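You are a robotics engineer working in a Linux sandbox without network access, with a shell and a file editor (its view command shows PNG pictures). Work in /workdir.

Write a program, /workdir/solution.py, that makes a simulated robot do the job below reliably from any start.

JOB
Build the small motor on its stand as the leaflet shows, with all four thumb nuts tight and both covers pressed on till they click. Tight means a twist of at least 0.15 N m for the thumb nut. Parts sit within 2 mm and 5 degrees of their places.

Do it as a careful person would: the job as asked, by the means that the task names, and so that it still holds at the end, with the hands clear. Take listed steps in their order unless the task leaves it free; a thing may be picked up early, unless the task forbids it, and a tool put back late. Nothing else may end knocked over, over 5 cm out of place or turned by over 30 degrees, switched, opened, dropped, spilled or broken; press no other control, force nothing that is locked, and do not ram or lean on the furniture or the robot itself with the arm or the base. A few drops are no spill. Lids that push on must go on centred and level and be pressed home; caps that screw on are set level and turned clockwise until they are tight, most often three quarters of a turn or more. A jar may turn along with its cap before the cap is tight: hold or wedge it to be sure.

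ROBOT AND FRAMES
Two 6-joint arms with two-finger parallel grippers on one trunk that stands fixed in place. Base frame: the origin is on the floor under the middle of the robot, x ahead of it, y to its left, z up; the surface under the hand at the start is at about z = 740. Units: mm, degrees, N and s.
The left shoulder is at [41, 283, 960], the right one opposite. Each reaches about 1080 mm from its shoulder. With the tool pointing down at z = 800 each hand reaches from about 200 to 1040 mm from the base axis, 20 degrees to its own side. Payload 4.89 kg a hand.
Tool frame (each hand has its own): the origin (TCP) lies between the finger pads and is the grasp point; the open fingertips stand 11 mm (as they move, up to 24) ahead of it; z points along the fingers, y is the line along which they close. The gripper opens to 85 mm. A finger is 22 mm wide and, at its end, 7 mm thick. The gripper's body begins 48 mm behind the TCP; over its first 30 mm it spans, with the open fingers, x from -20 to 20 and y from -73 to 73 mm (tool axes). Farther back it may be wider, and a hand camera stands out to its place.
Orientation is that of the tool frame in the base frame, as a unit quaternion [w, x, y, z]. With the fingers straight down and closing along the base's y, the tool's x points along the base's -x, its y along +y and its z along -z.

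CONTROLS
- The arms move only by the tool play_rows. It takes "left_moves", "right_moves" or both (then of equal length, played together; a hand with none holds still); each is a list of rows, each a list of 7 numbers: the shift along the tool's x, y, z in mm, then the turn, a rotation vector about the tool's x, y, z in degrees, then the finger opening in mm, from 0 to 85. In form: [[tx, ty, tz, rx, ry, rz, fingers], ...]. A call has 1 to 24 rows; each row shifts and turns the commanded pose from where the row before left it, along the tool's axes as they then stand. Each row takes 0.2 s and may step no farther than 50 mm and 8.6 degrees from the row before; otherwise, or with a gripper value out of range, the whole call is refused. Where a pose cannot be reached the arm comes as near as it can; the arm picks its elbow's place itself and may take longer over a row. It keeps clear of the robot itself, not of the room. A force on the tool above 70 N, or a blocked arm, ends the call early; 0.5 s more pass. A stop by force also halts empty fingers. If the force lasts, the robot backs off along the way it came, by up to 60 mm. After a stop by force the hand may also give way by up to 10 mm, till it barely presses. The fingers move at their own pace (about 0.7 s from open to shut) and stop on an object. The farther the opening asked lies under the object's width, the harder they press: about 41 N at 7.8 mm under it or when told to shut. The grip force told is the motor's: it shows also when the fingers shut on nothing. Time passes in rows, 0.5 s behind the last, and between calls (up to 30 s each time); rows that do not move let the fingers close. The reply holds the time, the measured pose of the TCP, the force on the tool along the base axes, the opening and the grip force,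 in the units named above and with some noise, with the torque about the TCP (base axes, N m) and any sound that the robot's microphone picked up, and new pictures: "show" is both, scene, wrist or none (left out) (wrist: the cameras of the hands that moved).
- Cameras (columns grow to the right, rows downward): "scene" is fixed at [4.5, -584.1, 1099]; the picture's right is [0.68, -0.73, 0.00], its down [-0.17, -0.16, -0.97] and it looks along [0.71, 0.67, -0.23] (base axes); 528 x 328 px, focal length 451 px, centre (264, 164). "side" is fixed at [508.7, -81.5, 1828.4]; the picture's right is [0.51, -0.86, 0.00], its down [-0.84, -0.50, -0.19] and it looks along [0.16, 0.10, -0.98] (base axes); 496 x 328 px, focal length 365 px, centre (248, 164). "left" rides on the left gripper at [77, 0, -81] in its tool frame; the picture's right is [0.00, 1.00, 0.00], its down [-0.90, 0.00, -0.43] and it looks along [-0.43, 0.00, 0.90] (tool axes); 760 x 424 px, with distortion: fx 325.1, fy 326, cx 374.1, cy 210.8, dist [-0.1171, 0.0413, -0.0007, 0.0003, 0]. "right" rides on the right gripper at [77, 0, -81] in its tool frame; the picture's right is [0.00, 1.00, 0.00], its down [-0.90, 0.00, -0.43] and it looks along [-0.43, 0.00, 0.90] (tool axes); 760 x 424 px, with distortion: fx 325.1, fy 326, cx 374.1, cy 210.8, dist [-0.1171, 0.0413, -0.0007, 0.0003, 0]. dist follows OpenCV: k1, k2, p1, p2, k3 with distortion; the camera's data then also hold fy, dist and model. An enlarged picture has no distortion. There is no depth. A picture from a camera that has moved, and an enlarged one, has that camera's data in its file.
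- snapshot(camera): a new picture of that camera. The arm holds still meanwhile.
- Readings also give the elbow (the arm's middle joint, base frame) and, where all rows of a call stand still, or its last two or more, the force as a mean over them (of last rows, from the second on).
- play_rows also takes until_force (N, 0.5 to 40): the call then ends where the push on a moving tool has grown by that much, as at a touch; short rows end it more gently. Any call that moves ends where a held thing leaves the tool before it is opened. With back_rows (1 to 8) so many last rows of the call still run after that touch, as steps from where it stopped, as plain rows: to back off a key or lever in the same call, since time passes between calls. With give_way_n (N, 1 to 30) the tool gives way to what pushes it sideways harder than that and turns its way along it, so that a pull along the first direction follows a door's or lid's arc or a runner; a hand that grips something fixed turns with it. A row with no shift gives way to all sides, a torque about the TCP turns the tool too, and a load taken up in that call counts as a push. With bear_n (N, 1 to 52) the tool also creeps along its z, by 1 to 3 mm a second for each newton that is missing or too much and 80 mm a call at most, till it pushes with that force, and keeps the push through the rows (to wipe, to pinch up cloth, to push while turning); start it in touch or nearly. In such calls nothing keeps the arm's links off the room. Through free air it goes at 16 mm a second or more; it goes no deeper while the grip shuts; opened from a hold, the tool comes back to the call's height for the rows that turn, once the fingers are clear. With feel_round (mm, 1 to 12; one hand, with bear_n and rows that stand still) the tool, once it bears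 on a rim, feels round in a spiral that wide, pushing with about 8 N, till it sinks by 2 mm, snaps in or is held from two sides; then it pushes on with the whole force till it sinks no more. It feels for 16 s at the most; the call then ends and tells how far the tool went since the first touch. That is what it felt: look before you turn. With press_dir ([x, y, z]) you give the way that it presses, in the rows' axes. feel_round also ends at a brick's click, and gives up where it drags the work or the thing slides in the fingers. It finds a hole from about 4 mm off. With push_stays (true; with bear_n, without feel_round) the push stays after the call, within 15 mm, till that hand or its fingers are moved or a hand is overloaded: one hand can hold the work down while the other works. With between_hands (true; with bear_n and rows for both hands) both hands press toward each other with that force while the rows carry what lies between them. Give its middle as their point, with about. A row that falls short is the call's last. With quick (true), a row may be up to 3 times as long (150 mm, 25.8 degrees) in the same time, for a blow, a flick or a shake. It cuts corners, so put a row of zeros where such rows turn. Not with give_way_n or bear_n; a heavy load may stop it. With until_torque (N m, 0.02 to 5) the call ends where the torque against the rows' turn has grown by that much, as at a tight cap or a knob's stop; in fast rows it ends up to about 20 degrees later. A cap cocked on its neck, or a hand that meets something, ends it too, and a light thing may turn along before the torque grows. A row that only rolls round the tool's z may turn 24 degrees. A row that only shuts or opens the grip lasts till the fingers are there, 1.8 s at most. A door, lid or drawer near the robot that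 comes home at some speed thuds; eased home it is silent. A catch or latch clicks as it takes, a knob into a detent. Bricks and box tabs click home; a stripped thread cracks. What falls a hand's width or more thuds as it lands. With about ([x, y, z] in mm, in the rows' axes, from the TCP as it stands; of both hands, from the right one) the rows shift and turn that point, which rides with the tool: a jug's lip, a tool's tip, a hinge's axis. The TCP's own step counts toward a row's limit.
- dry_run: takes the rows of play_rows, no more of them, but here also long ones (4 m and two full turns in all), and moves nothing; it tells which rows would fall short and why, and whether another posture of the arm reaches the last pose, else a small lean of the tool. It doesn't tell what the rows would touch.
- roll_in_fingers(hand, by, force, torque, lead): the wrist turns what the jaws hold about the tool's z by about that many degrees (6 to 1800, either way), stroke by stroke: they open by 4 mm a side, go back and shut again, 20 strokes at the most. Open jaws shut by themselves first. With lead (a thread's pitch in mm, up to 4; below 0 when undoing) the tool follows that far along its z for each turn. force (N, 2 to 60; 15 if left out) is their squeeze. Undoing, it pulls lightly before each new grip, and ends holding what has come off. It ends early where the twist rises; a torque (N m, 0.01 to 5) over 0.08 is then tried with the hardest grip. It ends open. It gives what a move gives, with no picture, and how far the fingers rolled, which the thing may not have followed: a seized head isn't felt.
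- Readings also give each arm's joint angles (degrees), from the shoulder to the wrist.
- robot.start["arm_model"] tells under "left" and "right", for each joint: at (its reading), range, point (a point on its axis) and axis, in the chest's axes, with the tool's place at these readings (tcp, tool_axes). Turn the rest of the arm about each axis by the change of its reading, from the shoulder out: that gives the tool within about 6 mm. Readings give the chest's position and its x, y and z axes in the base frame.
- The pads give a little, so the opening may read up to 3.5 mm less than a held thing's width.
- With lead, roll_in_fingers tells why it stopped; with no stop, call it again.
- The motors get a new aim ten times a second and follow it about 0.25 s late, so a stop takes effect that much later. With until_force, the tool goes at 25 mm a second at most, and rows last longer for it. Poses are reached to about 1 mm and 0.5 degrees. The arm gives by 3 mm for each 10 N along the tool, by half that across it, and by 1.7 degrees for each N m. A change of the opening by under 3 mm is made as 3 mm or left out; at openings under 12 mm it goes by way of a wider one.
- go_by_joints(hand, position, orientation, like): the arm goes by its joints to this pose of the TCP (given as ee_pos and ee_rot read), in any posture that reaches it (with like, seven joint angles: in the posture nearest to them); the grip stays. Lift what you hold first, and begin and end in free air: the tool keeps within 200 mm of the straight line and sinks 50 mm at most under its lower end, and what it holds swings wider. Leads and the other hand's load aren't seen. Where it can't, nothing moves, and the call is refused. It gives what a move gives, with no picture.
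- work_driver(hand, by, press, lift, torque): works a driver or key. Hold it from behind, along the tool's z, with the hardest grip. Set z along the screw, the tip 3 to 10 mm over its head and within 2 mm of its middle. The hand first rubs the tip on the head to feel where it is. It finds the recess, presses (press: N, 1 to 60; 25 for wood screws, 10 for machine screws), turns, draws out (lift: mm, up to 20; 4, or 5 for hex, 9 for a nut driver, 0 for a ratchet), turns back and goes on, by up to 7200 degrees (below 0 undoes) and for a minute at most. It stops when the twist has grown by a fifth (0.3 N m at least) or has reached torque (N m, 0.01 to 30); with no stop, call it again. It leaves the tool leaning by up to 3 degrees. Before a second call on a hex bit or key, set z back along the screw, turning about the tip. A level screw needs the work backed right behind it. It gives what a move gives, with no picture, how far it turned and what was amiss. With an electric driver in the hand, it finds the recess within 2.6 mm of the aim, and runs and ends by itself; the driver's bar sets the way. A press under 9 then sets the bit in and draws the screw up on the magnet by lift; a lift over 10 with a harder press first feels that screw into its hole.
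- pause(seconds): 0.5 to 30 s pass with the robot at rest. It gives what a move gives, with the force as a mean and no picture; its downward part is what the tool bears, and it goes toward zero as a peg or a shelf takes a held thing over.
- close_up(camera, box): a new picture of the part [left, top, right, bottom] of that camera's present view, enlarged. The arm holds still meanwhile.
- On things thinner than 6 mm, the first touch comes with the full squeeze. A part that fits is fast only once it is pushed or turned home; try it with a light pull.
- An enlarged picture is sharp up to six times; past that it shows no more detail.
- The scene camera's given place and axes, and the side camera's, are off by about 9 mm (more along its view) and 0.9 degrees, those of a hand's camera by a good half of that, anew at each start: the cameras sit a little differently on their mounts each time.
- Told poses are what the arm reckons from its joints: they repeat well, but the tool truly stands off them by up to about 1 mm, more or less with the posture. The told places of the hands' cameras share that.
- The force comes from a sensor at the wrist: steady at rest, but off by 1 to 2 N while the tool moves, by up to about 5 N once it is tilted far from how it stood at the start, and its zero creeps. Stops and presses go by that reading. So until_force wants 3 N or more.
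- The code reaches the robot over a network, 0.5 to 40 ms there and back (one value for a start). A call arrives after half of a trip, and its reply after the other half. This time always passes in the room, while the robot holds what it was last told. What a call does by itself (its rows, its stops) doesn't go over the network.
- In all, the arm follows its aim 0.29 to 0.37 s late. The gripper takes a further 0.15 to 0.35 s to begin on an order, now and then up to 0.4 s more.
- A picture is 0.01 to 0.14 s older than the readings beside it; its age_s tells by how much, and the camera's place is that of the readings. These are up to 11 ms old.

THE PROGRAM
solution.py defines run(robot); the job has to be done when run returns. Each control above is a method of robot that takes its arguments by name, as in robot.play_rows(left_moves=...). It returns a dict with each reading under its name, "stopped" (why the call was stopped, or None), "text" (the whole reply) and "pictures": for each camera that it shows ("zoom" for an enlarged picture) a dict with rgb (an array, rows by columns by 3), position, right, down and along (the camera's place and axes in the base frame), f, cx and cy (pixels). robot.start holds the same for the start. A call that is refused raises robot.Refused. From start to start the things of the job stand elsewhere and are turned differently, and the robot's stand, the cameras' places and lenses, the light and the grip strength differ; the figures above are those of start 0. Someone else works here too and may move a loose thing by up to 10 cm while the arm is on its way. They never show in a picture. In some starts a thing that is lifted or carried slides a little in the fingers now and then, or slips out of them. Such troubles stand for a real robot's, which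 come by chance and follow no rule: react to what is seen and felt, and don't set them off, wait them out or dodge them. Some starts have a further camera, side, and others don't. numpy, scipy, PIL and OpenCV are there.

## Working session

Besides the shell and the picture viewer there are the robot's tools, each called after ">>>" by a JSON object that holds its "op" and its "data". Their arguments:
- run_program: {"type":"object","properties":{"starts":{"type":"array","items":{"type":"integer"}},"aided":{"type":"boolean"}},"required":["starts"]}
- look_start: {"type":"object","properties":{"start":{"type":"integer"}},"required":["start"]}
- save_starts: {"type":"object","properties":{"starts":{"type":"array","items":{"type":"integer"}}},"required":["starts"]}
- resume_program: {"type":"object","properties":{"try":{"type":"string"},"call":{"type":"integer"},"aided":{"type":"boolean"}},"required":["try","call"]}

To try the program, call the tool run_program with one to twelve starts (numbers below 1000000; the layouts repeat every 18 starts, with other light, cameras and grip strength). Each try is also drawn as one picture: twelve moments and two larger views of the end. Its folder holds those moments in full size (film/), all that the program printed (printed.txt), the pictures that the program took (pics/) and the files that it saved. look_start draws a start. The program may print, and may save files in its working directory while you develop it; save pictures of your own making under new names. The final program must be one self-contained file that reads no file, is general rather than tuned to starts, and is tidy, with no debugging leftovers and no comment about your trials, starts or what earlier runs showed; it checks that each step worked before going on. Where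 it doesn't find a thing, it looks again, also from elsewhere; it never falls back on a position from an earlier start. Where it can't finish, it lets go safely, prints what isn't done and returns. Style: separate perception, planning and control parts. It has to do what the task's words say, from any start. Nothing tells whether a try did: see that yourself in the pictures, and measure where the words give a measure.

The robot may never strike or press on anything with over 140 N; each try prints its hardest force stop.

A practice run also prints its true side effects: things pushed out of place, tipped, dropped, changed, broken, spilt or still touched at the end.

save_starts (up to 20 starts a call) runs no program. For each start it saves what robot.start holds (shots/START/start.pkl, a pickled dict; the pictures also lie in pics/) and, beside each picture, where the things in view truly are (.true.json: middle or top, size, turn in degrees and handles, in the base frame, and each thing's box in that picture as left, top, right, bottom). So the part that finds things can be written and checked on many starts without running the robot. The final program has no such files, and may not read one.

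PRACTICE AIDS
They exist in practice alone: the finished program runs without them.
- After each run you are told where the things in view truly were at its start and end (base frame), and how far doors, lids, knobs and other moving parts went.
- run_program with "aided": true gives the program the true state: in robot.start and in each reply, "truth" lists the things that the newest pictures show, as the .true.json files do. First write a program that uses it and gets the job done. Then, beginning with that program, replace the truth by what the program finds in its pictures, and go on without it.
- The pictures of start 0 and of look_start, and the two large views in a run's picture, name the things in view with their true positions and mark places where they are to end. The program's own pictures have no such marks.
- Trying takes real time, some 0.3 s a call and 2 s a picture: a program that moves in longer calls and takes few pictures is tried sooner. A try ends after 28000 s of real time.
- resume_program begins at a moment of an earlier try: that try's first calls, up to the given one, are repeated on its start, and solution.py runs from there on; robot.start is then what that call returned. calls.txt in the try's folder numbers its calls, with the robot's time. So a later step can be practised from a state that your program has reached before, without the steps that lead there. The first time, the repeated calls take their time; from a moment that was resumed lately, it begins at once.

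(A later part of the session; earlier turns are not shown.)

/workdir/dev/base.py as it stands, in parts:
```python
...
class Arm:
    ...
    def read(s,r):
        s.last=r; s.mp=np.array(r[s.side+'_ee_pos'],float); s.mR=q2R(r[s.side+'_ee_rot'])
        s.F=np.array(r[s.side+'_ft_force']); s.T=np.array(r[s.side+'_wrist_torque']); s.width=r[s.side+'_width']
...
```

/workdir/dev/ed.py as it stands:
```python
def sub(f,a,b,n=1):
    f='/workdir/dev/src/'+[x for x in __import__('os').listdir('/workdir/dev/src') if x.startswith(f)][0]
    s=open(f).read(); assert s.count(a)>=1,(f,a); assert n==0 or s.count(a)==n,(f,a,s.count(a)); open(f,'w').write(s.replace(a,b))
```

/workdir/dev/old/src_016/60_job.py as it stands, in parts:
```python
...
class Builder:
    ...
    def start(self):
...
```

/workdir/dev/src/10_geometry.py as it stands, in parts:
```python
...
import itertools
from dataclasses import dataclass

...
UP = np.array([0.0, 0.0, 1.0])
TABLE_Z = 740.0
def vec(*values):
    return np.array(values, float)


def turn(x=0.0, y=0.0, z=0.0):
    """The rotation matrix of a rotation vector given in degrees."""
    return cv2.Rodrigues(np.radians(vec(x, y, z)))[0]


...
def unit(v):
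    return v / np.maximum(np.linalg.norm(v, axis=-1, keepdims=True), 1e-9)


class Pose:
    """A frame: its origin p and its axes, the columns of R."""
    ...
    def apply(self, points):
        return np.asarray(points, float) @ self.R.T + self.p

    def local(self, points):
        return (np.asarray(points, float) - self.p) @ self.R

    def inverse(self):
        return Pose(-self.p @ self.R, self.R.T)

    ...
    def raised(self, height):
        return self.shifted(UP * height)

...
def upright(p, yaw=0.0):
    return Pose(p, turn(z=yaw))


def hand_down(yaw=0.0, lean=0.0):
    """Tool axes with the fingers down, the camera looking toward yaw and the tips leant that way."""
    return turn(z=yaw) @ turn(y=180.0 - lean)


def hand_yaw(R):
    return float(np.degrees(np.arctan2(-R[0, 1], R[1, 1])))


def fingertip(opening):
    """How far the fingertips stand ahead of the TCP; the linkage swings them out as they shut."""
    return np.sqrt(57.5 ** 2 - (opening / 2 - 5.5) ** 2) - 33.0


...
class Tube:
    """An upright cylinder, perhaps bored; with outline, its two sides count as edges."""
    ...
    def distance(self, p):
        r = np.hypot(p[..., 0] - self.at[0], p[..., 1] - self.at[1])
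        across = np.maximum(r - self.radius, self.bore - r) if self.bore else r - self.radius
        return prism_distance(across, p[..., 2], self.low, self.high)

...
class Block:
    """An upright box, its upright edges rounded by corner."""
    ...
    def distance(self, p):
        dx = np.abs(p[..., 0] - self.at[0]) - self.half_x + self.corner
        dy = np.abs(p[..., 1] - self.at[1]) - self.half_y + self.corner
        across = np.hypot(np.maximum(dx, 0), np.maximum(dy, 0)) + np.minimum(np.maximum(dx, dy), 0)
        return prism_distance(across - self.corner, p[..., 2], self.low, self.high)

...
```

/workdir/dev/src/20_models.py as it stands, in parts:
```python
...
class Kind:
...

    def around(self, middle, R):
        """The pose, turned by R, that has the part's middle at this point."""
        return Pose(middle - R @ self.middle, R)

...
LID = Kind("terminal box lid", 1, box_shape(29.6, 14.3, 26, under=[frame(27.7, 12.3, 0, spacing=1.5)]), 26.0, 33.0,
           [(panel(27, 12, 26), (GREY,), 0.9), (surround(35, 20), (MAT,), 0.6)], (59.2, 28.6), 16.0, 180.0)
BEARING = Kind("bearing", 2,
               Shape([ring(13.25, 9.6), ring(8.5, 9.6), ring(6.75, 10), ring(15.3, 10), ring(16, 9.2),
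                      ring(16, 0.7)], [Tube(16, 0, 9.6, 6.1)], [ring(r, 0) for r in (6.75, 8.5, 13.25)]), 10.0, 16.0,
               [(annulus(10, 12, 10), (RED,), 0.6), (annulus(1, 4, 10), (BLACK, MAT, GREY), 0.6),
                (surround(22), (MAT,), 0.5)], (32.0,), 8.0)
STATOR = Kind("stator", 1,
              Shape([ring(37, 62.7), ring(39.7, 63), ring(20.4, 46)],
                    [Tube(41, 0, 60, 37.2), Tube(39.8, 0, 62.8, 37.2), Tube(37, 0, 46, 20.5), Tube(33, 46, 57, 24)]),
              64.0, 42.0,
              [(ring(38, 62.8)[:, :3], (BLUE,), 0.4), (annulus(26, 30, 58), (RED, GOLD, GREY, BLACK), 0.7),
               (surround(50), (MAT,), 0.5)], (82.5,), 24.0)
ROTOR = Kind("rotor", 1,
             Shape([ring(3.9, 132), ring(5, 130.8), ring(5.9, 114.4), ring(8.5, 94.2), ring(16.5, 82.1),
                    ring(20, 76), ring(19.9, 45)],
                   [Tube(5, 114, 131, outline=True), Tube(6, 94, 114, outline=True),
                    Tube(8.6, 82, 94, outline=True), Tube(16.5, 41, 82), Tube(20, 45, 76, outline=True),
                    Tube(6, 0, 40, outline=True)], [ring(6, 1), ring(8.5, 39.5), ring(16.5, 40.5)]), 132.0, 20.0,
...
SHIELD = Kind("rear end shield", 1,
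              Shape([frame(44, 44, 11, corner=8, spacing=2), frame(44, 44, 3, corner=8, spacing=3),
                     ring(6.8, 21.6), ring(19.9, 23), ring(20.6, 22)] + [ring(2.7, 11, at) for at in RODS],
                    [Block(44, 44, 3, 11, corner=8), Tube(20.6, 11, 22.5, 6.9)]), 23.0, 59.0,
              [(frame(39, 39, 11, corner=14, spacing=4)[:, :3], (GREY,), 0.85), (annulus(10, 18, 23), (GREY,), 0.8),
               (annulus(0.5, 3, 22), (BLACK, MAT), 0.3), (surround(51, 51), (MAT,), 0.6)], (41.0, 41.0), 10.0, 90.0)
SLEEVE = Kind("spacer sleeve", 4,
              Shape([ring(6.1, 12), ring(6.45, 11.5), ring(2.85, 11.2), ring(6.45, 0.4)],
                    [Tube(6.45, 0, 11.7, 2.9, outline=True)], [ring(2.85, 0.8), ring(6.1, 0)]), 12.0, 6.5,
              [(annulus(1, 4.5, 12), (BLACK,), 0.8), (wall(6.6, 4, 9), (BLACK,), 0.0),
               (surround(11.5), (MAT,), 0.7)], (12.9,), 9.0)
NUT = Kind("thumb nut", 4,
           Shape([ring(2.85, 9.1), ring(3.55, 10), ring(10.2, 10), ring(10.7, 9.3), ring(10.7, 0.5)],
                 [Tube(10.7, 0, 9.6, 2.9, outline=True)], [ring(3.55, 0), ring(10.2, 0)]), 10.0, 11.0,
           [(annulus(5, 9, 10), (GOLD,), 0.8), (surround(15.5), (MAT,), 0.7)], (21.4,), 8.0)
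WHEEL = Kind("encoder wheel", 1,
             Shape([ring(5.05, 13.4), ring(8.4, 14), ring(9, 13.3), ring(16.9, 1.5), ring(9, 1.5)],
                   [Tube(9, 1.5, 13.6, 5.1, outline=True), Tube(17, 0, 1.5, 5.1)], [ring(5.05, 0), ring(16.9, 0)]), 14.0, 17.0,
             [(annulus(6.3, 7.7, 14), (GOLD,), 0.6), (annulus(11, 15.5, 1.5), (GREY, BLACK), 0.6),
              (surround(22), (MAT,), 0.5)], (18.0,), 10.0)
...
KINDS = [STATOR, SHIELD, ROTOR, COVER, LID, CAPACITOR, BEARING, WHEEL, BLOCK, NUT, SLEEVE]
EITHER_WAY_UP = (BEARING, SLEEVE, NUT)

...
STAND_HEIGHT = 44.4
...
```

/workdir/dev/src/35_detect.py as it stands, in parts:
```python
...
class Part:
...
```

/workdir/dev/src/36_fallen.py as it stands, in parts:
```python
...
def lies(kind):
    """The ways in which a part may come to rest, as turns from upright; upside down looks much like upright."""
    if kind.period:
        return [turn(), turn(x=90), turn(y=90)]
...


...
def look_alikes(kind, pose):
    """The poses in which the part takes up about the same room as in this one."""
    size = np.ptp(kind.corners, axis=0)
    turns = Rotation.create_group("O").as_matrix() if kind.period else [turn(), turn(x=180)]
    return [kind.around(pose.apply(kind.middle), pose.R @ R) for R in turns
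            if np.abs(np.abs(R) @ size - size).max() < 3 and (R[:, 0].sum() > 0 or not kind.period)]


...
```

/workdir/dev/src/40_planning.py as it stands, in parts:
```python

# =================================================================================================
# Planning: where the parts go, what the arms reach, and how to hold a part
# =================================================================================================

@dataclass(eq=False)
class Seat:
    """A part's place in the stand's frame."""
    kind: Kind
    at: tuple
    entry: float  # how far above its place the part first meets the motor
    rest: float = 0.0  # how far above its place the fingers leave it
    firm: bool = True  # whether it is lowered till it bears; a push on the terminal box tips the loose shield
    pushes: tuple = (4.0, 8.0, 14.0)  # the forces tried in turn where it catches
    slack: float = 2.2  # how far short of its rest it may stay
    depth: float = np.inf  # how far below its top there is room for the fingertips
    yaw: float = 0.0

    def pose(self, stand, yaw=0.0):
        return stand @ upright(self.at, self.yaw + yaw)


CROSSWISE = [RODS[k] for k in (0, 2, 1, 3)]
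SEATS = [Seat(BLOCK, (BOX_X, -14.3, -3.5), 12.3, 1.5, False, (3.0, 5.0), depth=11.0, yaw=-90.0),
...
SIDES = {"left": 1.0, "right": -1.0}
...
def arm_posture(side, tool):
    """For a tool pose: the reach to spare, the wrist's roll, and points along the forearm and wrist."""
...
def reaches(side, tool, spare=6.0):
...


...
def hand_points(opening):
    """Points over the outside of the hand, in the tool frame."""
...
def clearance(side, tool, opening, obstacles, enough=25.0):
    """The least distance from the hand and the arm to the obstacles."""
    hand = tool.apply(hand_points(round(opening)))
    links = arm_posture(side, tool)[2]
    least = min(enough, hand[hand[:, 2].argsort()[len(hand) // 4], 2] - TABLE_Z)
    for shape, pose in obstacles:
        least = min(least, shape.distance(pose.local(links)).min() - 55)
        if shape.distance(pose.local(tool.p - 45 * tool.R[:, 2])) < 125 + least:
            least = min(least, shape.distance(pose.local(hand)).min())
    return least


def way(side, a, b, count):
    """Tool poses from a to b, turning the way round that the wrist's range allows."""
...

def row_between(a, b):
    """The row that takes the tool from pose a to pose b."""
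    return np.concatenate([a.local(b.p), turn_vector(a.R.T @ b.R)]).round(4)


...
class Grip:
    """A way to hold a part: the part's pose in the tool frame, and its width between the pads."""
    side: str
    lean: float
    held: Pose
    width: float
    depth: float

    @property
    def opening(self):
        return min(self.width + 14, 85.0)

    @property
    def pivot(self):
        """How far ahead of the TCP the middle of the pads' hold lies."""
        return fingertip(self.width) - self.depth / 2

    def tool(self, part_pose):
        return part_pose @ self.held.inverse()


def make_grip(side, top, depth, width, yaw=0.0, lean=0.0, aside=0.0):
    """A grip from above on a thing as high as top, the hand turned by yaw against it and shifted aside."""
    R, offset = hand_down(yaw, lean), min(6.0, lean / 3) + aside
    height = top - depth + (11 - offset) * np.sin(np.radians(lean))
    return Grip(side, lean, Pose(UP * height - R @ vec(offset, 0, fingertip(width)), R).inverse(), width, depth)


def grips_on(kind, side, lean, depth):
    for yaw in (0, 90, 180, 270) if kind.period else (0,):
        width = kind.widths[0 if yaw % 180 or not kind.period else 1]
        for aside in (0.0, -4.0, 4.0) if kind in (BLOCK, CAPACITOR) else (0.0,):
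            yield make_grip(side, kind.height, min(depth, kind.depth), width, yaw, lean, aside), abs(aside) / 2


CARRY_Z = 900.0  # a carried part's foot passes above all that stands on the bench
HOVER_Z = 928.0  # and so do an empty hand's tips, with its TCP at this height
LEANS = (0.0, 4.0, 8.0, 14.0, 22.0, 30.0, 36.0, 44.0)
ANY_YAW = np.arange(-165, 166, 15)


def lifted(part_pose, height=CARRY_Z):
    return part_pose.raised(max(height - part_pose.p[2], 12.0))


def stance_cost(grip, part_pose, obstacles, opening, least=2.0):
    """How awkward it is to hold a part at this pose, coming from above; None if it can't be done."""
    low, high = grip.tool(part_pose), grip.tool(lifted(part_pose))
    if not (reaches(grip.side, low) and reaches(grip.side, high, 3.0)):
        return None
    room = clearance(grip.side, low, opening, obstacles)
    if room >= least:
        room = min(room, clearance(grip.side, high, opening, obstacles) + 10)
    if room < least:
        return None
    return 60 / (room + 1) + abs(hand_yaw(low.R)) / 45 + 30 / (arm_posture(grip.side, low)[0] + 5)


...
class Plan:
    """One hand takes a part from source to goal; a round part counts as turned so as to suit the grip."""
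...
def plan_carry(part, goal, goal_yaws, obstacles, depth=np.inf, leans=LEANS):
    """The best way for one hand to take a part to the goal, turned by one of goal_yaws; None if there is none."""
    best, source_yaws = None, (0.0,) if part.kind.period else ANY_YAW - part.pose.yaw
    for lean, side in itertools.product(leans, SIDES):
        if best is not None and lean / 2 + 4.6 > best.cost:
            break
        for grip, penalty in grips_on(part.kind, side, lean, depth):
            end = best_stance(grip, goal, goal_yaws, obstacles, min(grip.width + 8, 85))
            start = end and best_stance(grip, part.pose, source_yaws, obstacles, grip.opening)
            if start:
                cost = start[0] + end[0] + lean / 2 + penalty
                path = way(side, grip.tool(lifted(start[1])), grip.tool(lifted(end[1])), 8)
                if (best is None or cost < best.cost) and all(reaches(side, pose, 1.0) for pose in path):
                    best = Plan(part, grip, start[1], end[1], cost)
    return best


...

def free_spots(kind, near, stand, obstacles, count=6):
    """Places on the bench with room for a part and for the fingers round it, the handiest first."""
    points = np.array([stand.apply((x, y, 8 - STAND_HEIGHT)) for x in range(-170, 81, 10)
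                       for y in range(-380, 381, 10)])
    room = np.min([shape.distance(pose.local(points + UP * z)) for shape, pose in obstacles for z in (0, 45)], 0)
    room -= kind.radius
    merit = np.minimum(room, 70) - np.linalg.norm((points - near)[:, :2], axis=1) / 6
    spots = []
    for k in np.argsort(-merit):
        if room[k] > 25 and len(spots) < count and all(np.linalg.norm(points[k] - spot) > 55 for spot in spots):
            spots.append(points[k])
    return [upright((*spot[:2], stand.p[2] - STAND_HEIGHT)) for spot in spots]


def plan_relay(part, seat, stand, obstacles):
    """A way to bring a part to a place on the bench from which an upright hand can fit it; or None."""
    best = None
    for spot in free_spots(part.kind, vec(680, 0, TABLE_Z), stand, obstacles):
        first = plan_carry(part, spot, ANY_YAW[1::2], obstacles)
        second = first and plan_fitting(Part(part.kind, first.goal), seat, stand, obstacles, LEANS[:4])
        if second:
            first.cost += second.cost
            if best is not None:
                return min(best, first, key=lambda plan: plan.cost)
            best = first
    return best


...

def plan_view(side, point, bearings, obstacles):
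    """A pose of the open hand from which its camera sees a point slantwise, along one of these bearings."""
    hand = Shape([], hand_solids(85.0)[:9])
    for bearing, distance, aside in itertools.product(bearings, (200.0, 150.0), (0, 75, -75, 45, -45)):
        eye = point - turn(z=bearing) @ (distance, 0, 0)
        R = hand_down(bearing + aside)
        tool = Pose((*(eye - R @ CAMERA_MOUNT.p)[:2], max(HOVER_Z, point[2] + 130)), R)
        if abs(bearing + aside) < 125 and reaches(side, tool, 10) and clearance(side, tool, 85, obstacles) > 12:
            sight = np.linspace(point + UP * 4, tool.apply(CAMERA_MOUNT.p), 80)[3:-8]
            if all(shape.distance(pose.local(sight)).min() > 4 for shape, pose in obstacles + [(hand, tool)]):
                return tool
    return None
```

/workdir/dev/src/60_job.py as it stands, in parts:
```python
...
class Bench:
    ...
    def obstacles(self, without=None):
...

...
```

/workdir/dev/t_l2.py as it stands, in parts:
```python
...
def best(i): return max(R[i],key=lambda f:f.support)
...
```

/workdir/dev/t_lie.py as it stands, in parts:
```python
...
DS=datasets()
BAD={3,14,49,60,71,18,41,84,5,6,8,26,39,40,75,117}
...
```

```bash
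cd /workdir/dev; python - <<'E'
from ed import sub
sub('20','''[Block(44, 44, 3, 11, corner=8), Tube(20.6, 11, 22.5, 6.9)]), 23.0''','''[Block(44, 44, 3, 11, corner=8), Tube(20.6, 11, 22.5, 6.9), Tube(35, 0, 3)]), 23.0''')
sub('20','EITHER_WAY_UP = (BEARING, SLEEVE, NUT)','''EITHER_WAY_UP = (BEARING, STATOR, SLEEVE, NUT)
WAISTS = {SLEEVE: 8.5, NUT: 6.5, BEARING: 6.5, WHEEL: 0.75, ROTOR: 61.0}  # where a lying part is held, if off its middle''')
sub('20','''    def around(self''','''    @property
    def size(self):
        return np.ptp(self.corners, axis=0)

    def around(self''')
sub('36','''    size = np.ptp(kind.corners, axis=0)
''','')
sub('36','''np.abs(np.abs(R) @ size - size).max() < 3 and''','''np.abs(np.abs(R) @ kind.size - kind.size).max() < 3 and''')
# clearance
sub('40','''    hand = tool.apply(hand_points(round(opening)))
    links = arm_posture(side, tool)[2]
    least = min(enough, hand[hand[:, 2].argsort()[len(hand) // 4], 2] - TABLE_Z)
''','''    points, links = hand_points(round(opening)), arm_posture(side, tool)[2]
    hand = tool.apply(points)
    least = min(enough, hand[points[:, 2] < -12, 2].min() - TABLE_Z - 3, links[:, 2].min() - TABLE_Z - 58)
''')
sub('40','''def row_between(''','''def passable(side, a, b, opening, obstacles):
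    """Whether the hand can go straight from one pose to another."""
    return all(reaches(side, pose, 1.0) and clearance(side, pose, opening, obstacles, 6.0) > 5
               for pose in way(side, a, b, 8)[:-1])


def row_between(''')
sub('40','''@dataclass
class Grip:''','''CARRY_Z = 900.0  # a carried part's foot passes above all that stands on the bench
HOVER_Z = 928.0  # and so do an empty hand's tips, with its TCP at this height


@dataclass
class Grip:''')
sub('40','''    depth: float

    @property
    def opening(self):
        return min(self.width + 14, 85.0)
''','''    depth: float
    kind: Kind = None
    play: float = 14.0  # how much wider than the part the fingers open on their way to it

    @property
    def opening(self):
        return min(self.width + self.play, 85.0)
''')
sub('40','''        return part_pose @ self.held.inverse()

''','''        return part_pose @ self.held.inverse()

    def aloft(self, part_pose):
        """The tool's pose with the part lifted for carrying."""
        lowest = self.kind.lowest(part_pose) if self.kind else part_pose.p[2]
        return self.tool(part_pose.raised(max(CARRY_Z - lowest, 12.0)))

''')
sub('40','''            yield make_grip(side, kind.height, min(depth, kind.depth), width, yaw, lean, aside), abs(aside) / 2


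CARRY_Z = 900.0  # a carried part's foot passes above all that stands on the bench
HOVER_Z = 928.0  # and so do an empty hand's tips, with its TCP at this height
''','''            grip = make_grip(side, kind.height, min(depth, kind.depth), width, yaw, lean, aside)
            yield replace(grip, kind=kind), abs(aside) / 2 + (width - min(kind.widths)) / 4 * (kind is LID)


''')
sub('10','from dataclasses import dataclass','from dataclasses import dataclass, replace')
sub('40','''def lifted(part_pose, height=CARRY_Z):
    return part_pose.raised(max(height - part_pose.p[2], 12.0))


''','')
sub('40','grip.tool(part_pose), grip.tool(lifted(part_pose))','grip.tool(part_pose), grip.aloft(part_pose)')
sub('40','''                path = way(side, grip.tool(lifted(start[1])), grip.tool(lifted(end[1])), 8)
                if (best is None or cost < best.cost) and all(reaches(side, pose, 1.0) for pose in path):
''','''                if (best is None or cost < best.cost) and passable(side, grip.aloft(start[1]), grip.aloft(end[1]),
                                                                   grip.width, obstacles):
''')
sub('40','''def free_spots(kind, near, stand, obstacles, count=6):
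    """Places on the bench with room for a part and for the fingers round it, the handiest first."""''','''def free_spots(radius, near, stand, obstacles, count=6):
    """Places on the bench with room for a part of this radius and for the fingers round it, the handiest first."""''')
sub('40','room -= kind.radius','room -= radius')
sub('40','''    return [upright((*spot[:2], stand.p[2] - STAND_HEIGHT)) for spot in spots]''','''    return [vec(*spot[:2], TABLE_Z) for spot in spots]''')
sub('40','''    for spot in free_spots(part.kind, vec(680, 0, TABLE_Z), stand, obstacles):
        first = plan_carry(part, spot, ANY_YAW[1::2], obstacles)''','''    for spot in free_spots(part.kind.radius, vec(680, 0, TABLE_Z), stand, obstacles):
        first = plan_carry(part, upright(spot), ANY_YAW[1::2], obstacles)''')
s=open('src/40_planning.py').read()
i=s.index('def plan_view(')
open('src/40_planning.py','w').write(s[:i].rstrip()+'\n')
open('src/45_rescue.py','w').write('''

# =================================================================================================
# Planning: parts that have fallen or are hard to get at
# =================================================================================================

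'''+s[i:]+'''

def pinches(kind, pose):
    """(the hand's yaw, the width, a point between the pads) for each way to take a part as it lies."""
    axis = pose.R[:, 2]
    if pose.tilt < 40:
        widths, height = (kind.widths[0], kind.widths[-1], np.inf), kind.height - kind.depth / 2.5
    else:
        widths, height = np.where([1, 1, kind is not WHEEL], kind.size, np.inf), WAISTS.get(kind, kind.height / 2)
    if kind.period:
        lines = zip(pose.R.T, widths)
    elif abs(axis[2]) > 0.93:
        lines = [(turn(z=yaw)[:, 1], widths[0]) for yaw in range(0, 180, 20)]
    else:
        lines = [(unit(np.cross(axis, UP)), widths[0]), (axis, widths[2])]
    for (across, width), flip in itertools.product(lines, (1, -1)):
        if abs(across[2]) < 0.4 and width < 83:
            point = pose.apply(kind.middle if abs(across @ axis) > 0.7 else UP * height)
            yield np.degrees(np.arctan2(-flip * across[0], flip * across[1])), float(width), point


def lowest_of_hand(tool, opening):
    return tool.apply(hand_points(round(opening)))[:, 2].min()


PAD_SPOTS = [(0, 10), (0, 6), (4, 6), (4, 3.5), (6, 3), (6, 1.5)]  # toward the pad's lower side, and behind its tip


def leaning_grip(side, kind, pose, pinch, lean):
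    """The deepest grip on a part with the hand leant so far that keeps the pads off the ground; or None."""
    (yaw, width, point), R = pinch, hand_down(pinch[0], lean)
    for aside, depth in PAD_SPOTS:
        tool = Pose(point - R @ vec(np.sign(lean) * aside, 0, fingertip(width) - depth), R)
        if (lowest_of_hand(tool, width) > kind.lowest(pose) + 1.6
                and kind.shape.distance(pose.local(tool.apply(hand_points(round(width + 4))))).min() > 1):
            return Grip(side, lean, tool.inverse() @ pose, width, 2 * depth, kind)
    return None


def laid(grip, R, spot):
    """The pose in which a held part, turned by R, is let go over a spot: as low as it and the fingers can go."""
    pose = grip.kind.around(spot, R)
    return pose.raised(spot[2] - min(grip.kind.lowest(pose), lowest_of_hand(grip.tool(pose), grip.width) - 1.5))


def swings(kind, pose, yaw):
    """(cost, angle): how far the hand may swing a part toward upright; one that is nearly so falls on its foot."""
    forward, across = (turn(z=yaw).T @ pose.R[:, 2])[:2]
    angle = np.degrees(np.arctan2(forward, pose.R[2, 2]))
    if abs(across) > 0.4 or pose.tilt < 8:
        return []
    if abs(angle) > 145:
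        return [(0.0, angle - 90 * np.sign(angle)), (0.0, angle - 270 * np.sign(angle))]
    left = 0.0 if kind in (ROTOR, STATOR, SHIELD) else 0.45 * np.degrees(np.arctan2(min(kind.size[:2]), kind.height))
    return [(0.0, angle)] + [(left / 8, angle - np.sign(angle) * left)] * (0 < left < abs(angle))


def rescue_grips(part, obstacles, swung):
    """(cost, grip, the part's axes at the end) for the grips that can take a part, and perhaps swing it up."""
    kind, options = part.kind, []
    poses = look_alikes(kind, part.pose) if kind in EITHER_WAY_UP and part.pose.tilt > 60 else [part.pose]
    for pose, side in itertools.product(poses, SIDES):
        for pinch, lean in itertools.product(pinches(kind, pose), (-56, -48, -40, -30, -20, -10, 0, 10, 20, 30, 42)):
            angles = [(cost, angle) for cost, angle in (swings(kind, pose, pinch[0]) if swung else [(0.0, 0.0)])
                      if -57 < lean + angle < 44]
            grip = angles and reaches(side, Pose(pinch[2], hand_down(pinch[0], lean)), -10) and leaning_grip(
                side, kind, pose, pinch, lean)
            for cost, angle in angles if grip else ():
                R = hand_down(0, lean + angle) @ grip.held.R
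                drop = kind.lowest(laid(grip, R, np.zeros(3)))
                cost += drop + (lean ** 2 + (lean + angle) ** 2) / 900 - grip.depth / 6
                options += [(cost, grip, pose, R), (cost + 3, replace(grip, play=7.0), pose, R)]
    for cost, grip, pose, R in sorted(options, key=lambda option: option[0]):
        stance = stance_cost(grip, pose, obstacles, grip.opening, least=1.0)
        if stance is not None:
            yield cost + stance / 3, grip, pose, R


def plan_laying(grip, R, start, stand, obstacles, suits=lambda goal: True):
    """Where and how turned to lay down a held part that comes from the start; None if there is no room."""
    kind = grip.kind
    radius = kind.radius if R[2, 2] > 0.8 else np.hypot(kind.radius, kind.height / 2)
    for spot in free_spots(radius, (start.p + (stand.p[0] - 150, start.p[1], 0)) / 2, stand, obstacles, 12):
        goals = [laid(grip, turn(z=yaw) @ R, spot) for yaw in ANY_YAW[1::2]]
        costs = [stance_cost(grip, goal, obstacles, min(grip.width + 8, 85), least=4.0) for goal in goals]
        for _, k in sorted((cost, k) for k, cost in enumerate(costs) if cost is not None):
            if passable(grip.side, grip.aloft(start), grip.aloft(goals[k]), grip.width, obstacles) and suits(goals[k]):
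                return goals[k]
    return None


def plan_rescue(part, stand, obstacles):
    """A move that stands a part upright at a free place, or else lays it so that the next move can."""
    def suits(goal):
        return goal.tilt < 40 or any(rescue_grips(Part(part.kind, goal), obstacles, True))

    for swung in (True, False):
        for cost, grip, source, R in sorted(itertools.islice(rescue_grips(part, obstacles, swung), 12),
                                            key=lambda option: option[0])[:4]:
            goal = plan_laying(grip, R, source, stand, obstacles, suits)
            if goal:
                return Plan(part, grip, source, goal, cost)
    return None
''')
E
cat > t_res.py <<'E'
from t_lie import *
R=pickle.load(open('lies2.pkl','rb'))
def seat_flat(k,pose):
    if k in EITHER_WAY_UP and pose.tilt>90: pose=look_alikes(k,pose)[1]
    return pose.raised(740-k.lowest(pose))
def job(i):
    D=DS[i]; b=ck(D['run'],D['close'][0]); k=D['kind']; t=time.time()
    b.bench.loose=[p for p in b.bench.loose if p.kind in KINDS]
    part=Part(k,seat_flat(k,R[i].pose)); o=f"{i} {k.name.split()[-1]} t{part.pose.tilt:.0f} @{part.pose.p[:2].round()}"
    if part.pose.tilt<8: return None
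    for n in range(4):
        q=plan_rescue(part,b.bench.stand,b.bench.obstacles())
        if q is None: o+=' NONE'; break
        g=q.grip; L2=np.degrees(np.arcsin((turn(z=-hand_yaw(g.tool(q.goal).R))@g.tool(q.goal).R[:,2])[0]))
        o+=f" | {g.side[0]} w{g.width:.0f} d{g.depth/2:.1f} p{g.play:.0f} L{g.lean:.0f}>{L2:.0f} t{q.goal.tilt:.0f} drop{k.lowest(q.goal)-740:.1f} c{q.cost:.0f}"
        if q.goal.tilt<40: break
        part=Part(k,seat_flat(k,q.goal))
    return o+f' {time.time()-t:.0f}s'
from multiprocessing import Pool
for o in Pool(2).imap(job,sorted([i for i in range(len(DS)) if i not in BAD],key=lambda i:DS[i]['kind'].name)):
    if o: print(o,flush=True)
E
export OMP_NUM_THREADS=1 OPENBLAS_NUM_THREADS=1; time python t_res.py
```

```text
multiprocessing.pool.RemoteTraceback: 
"""
Traceback (most recent call last):
  File "/workdir/dev/t_res.py", line 12, in job
    q=plan_rescue(part,b.bench.stand,b.bench.obstacles())
  File "/workdir/dev/src/45_rescue.py", line 116, in plan_rescue
    for cost, grip, source, R in sorted(itertools.islice(rescue_grips(part, obstacles, swung), 12),
                                 ~~~~~~^^^^^^^^^^^^^^^^^^^^^^^^^^^^^^^^^^^^^^^^^^^^^^^^^^^^^^^^^^^^
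  File "/workdir/dev/src/45_rescue.py", line 82, in rescue_grips
    angles = [(cost, angle) for cost, angle in (swings(kind, pose, pinch[0]) if swung else [(0.0, 0.0)])
                                                ~~~~~~^^^^^^^^^^^^^^^^^^^^^^
  File "/workdir/dev/src/45_rescue.py", line 73, in swings
    return [(0.0, angle)] + [(left / 8, angle - np.sign(angle) * left)] * (0 < left < abs(angle))
                            ~~~~~~~~~~~~~~~~~~~~~~~~~~~~~~~~~~~~~~~~~~~~^~~~~~~~~~~~~~~~~~~~~~~~~
TypeError: can't multiply sequence by non-int of type 'numpy.bool'
"""

The above exception was the direct cause of the following exception:

Traceback (most recent call last):
  File "/workdir/dev/t_res.py", line 20, in <module>
    for o in Pool(2).imap(job,sorted([i for i in range(len(DS)) if i not in BAD],key=lambda i:DS[i]['kind'].name)):
             ~~~~~~~~~~~~^^^^^^^^^^^^^^^^^^^^^^^^^^^^^^^^^^^^^^^^^^^^^^^^^^^^^^^^^^^^^^^^^^^^^^^^^^^^^^^^^^^^^^^^^
TypeError: can't multiply sequence by non-int of type 'numpy.bool'

real	0m0.492s
user	0m0.405s
sys	0m0.082s
```

```bash
cd /workdir; wc -l dev/src/*; ls runs | tail -30
```

```text
   205 dev/src/10_geometry.py
   217 dev/src/20_models.py
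   224 dev/src/30_vision.py
   256 dev/src/35_detect.py
   117 dev/src/36_fallen.py
   320 dev/src/40_planning.py
   121 dev/src/45_rescue.py
   216 dev/src/50_control.py
   464 dev/src/60_job.py
  2140 total
016_start13
016_start3
016_start5
017_start10
018_start10
019_start10
020_start0
020_start12
020_start14
020_start15
020_start16
020_start2
020_start4
020_start5
020_start6
020_start7
020_start8
020_start9
021_start0
021_start1
021_start10
021_start11
021_start13
021_start16
021_start17
021_start3
021_start5
021_start7
021_start8
021_start9
```

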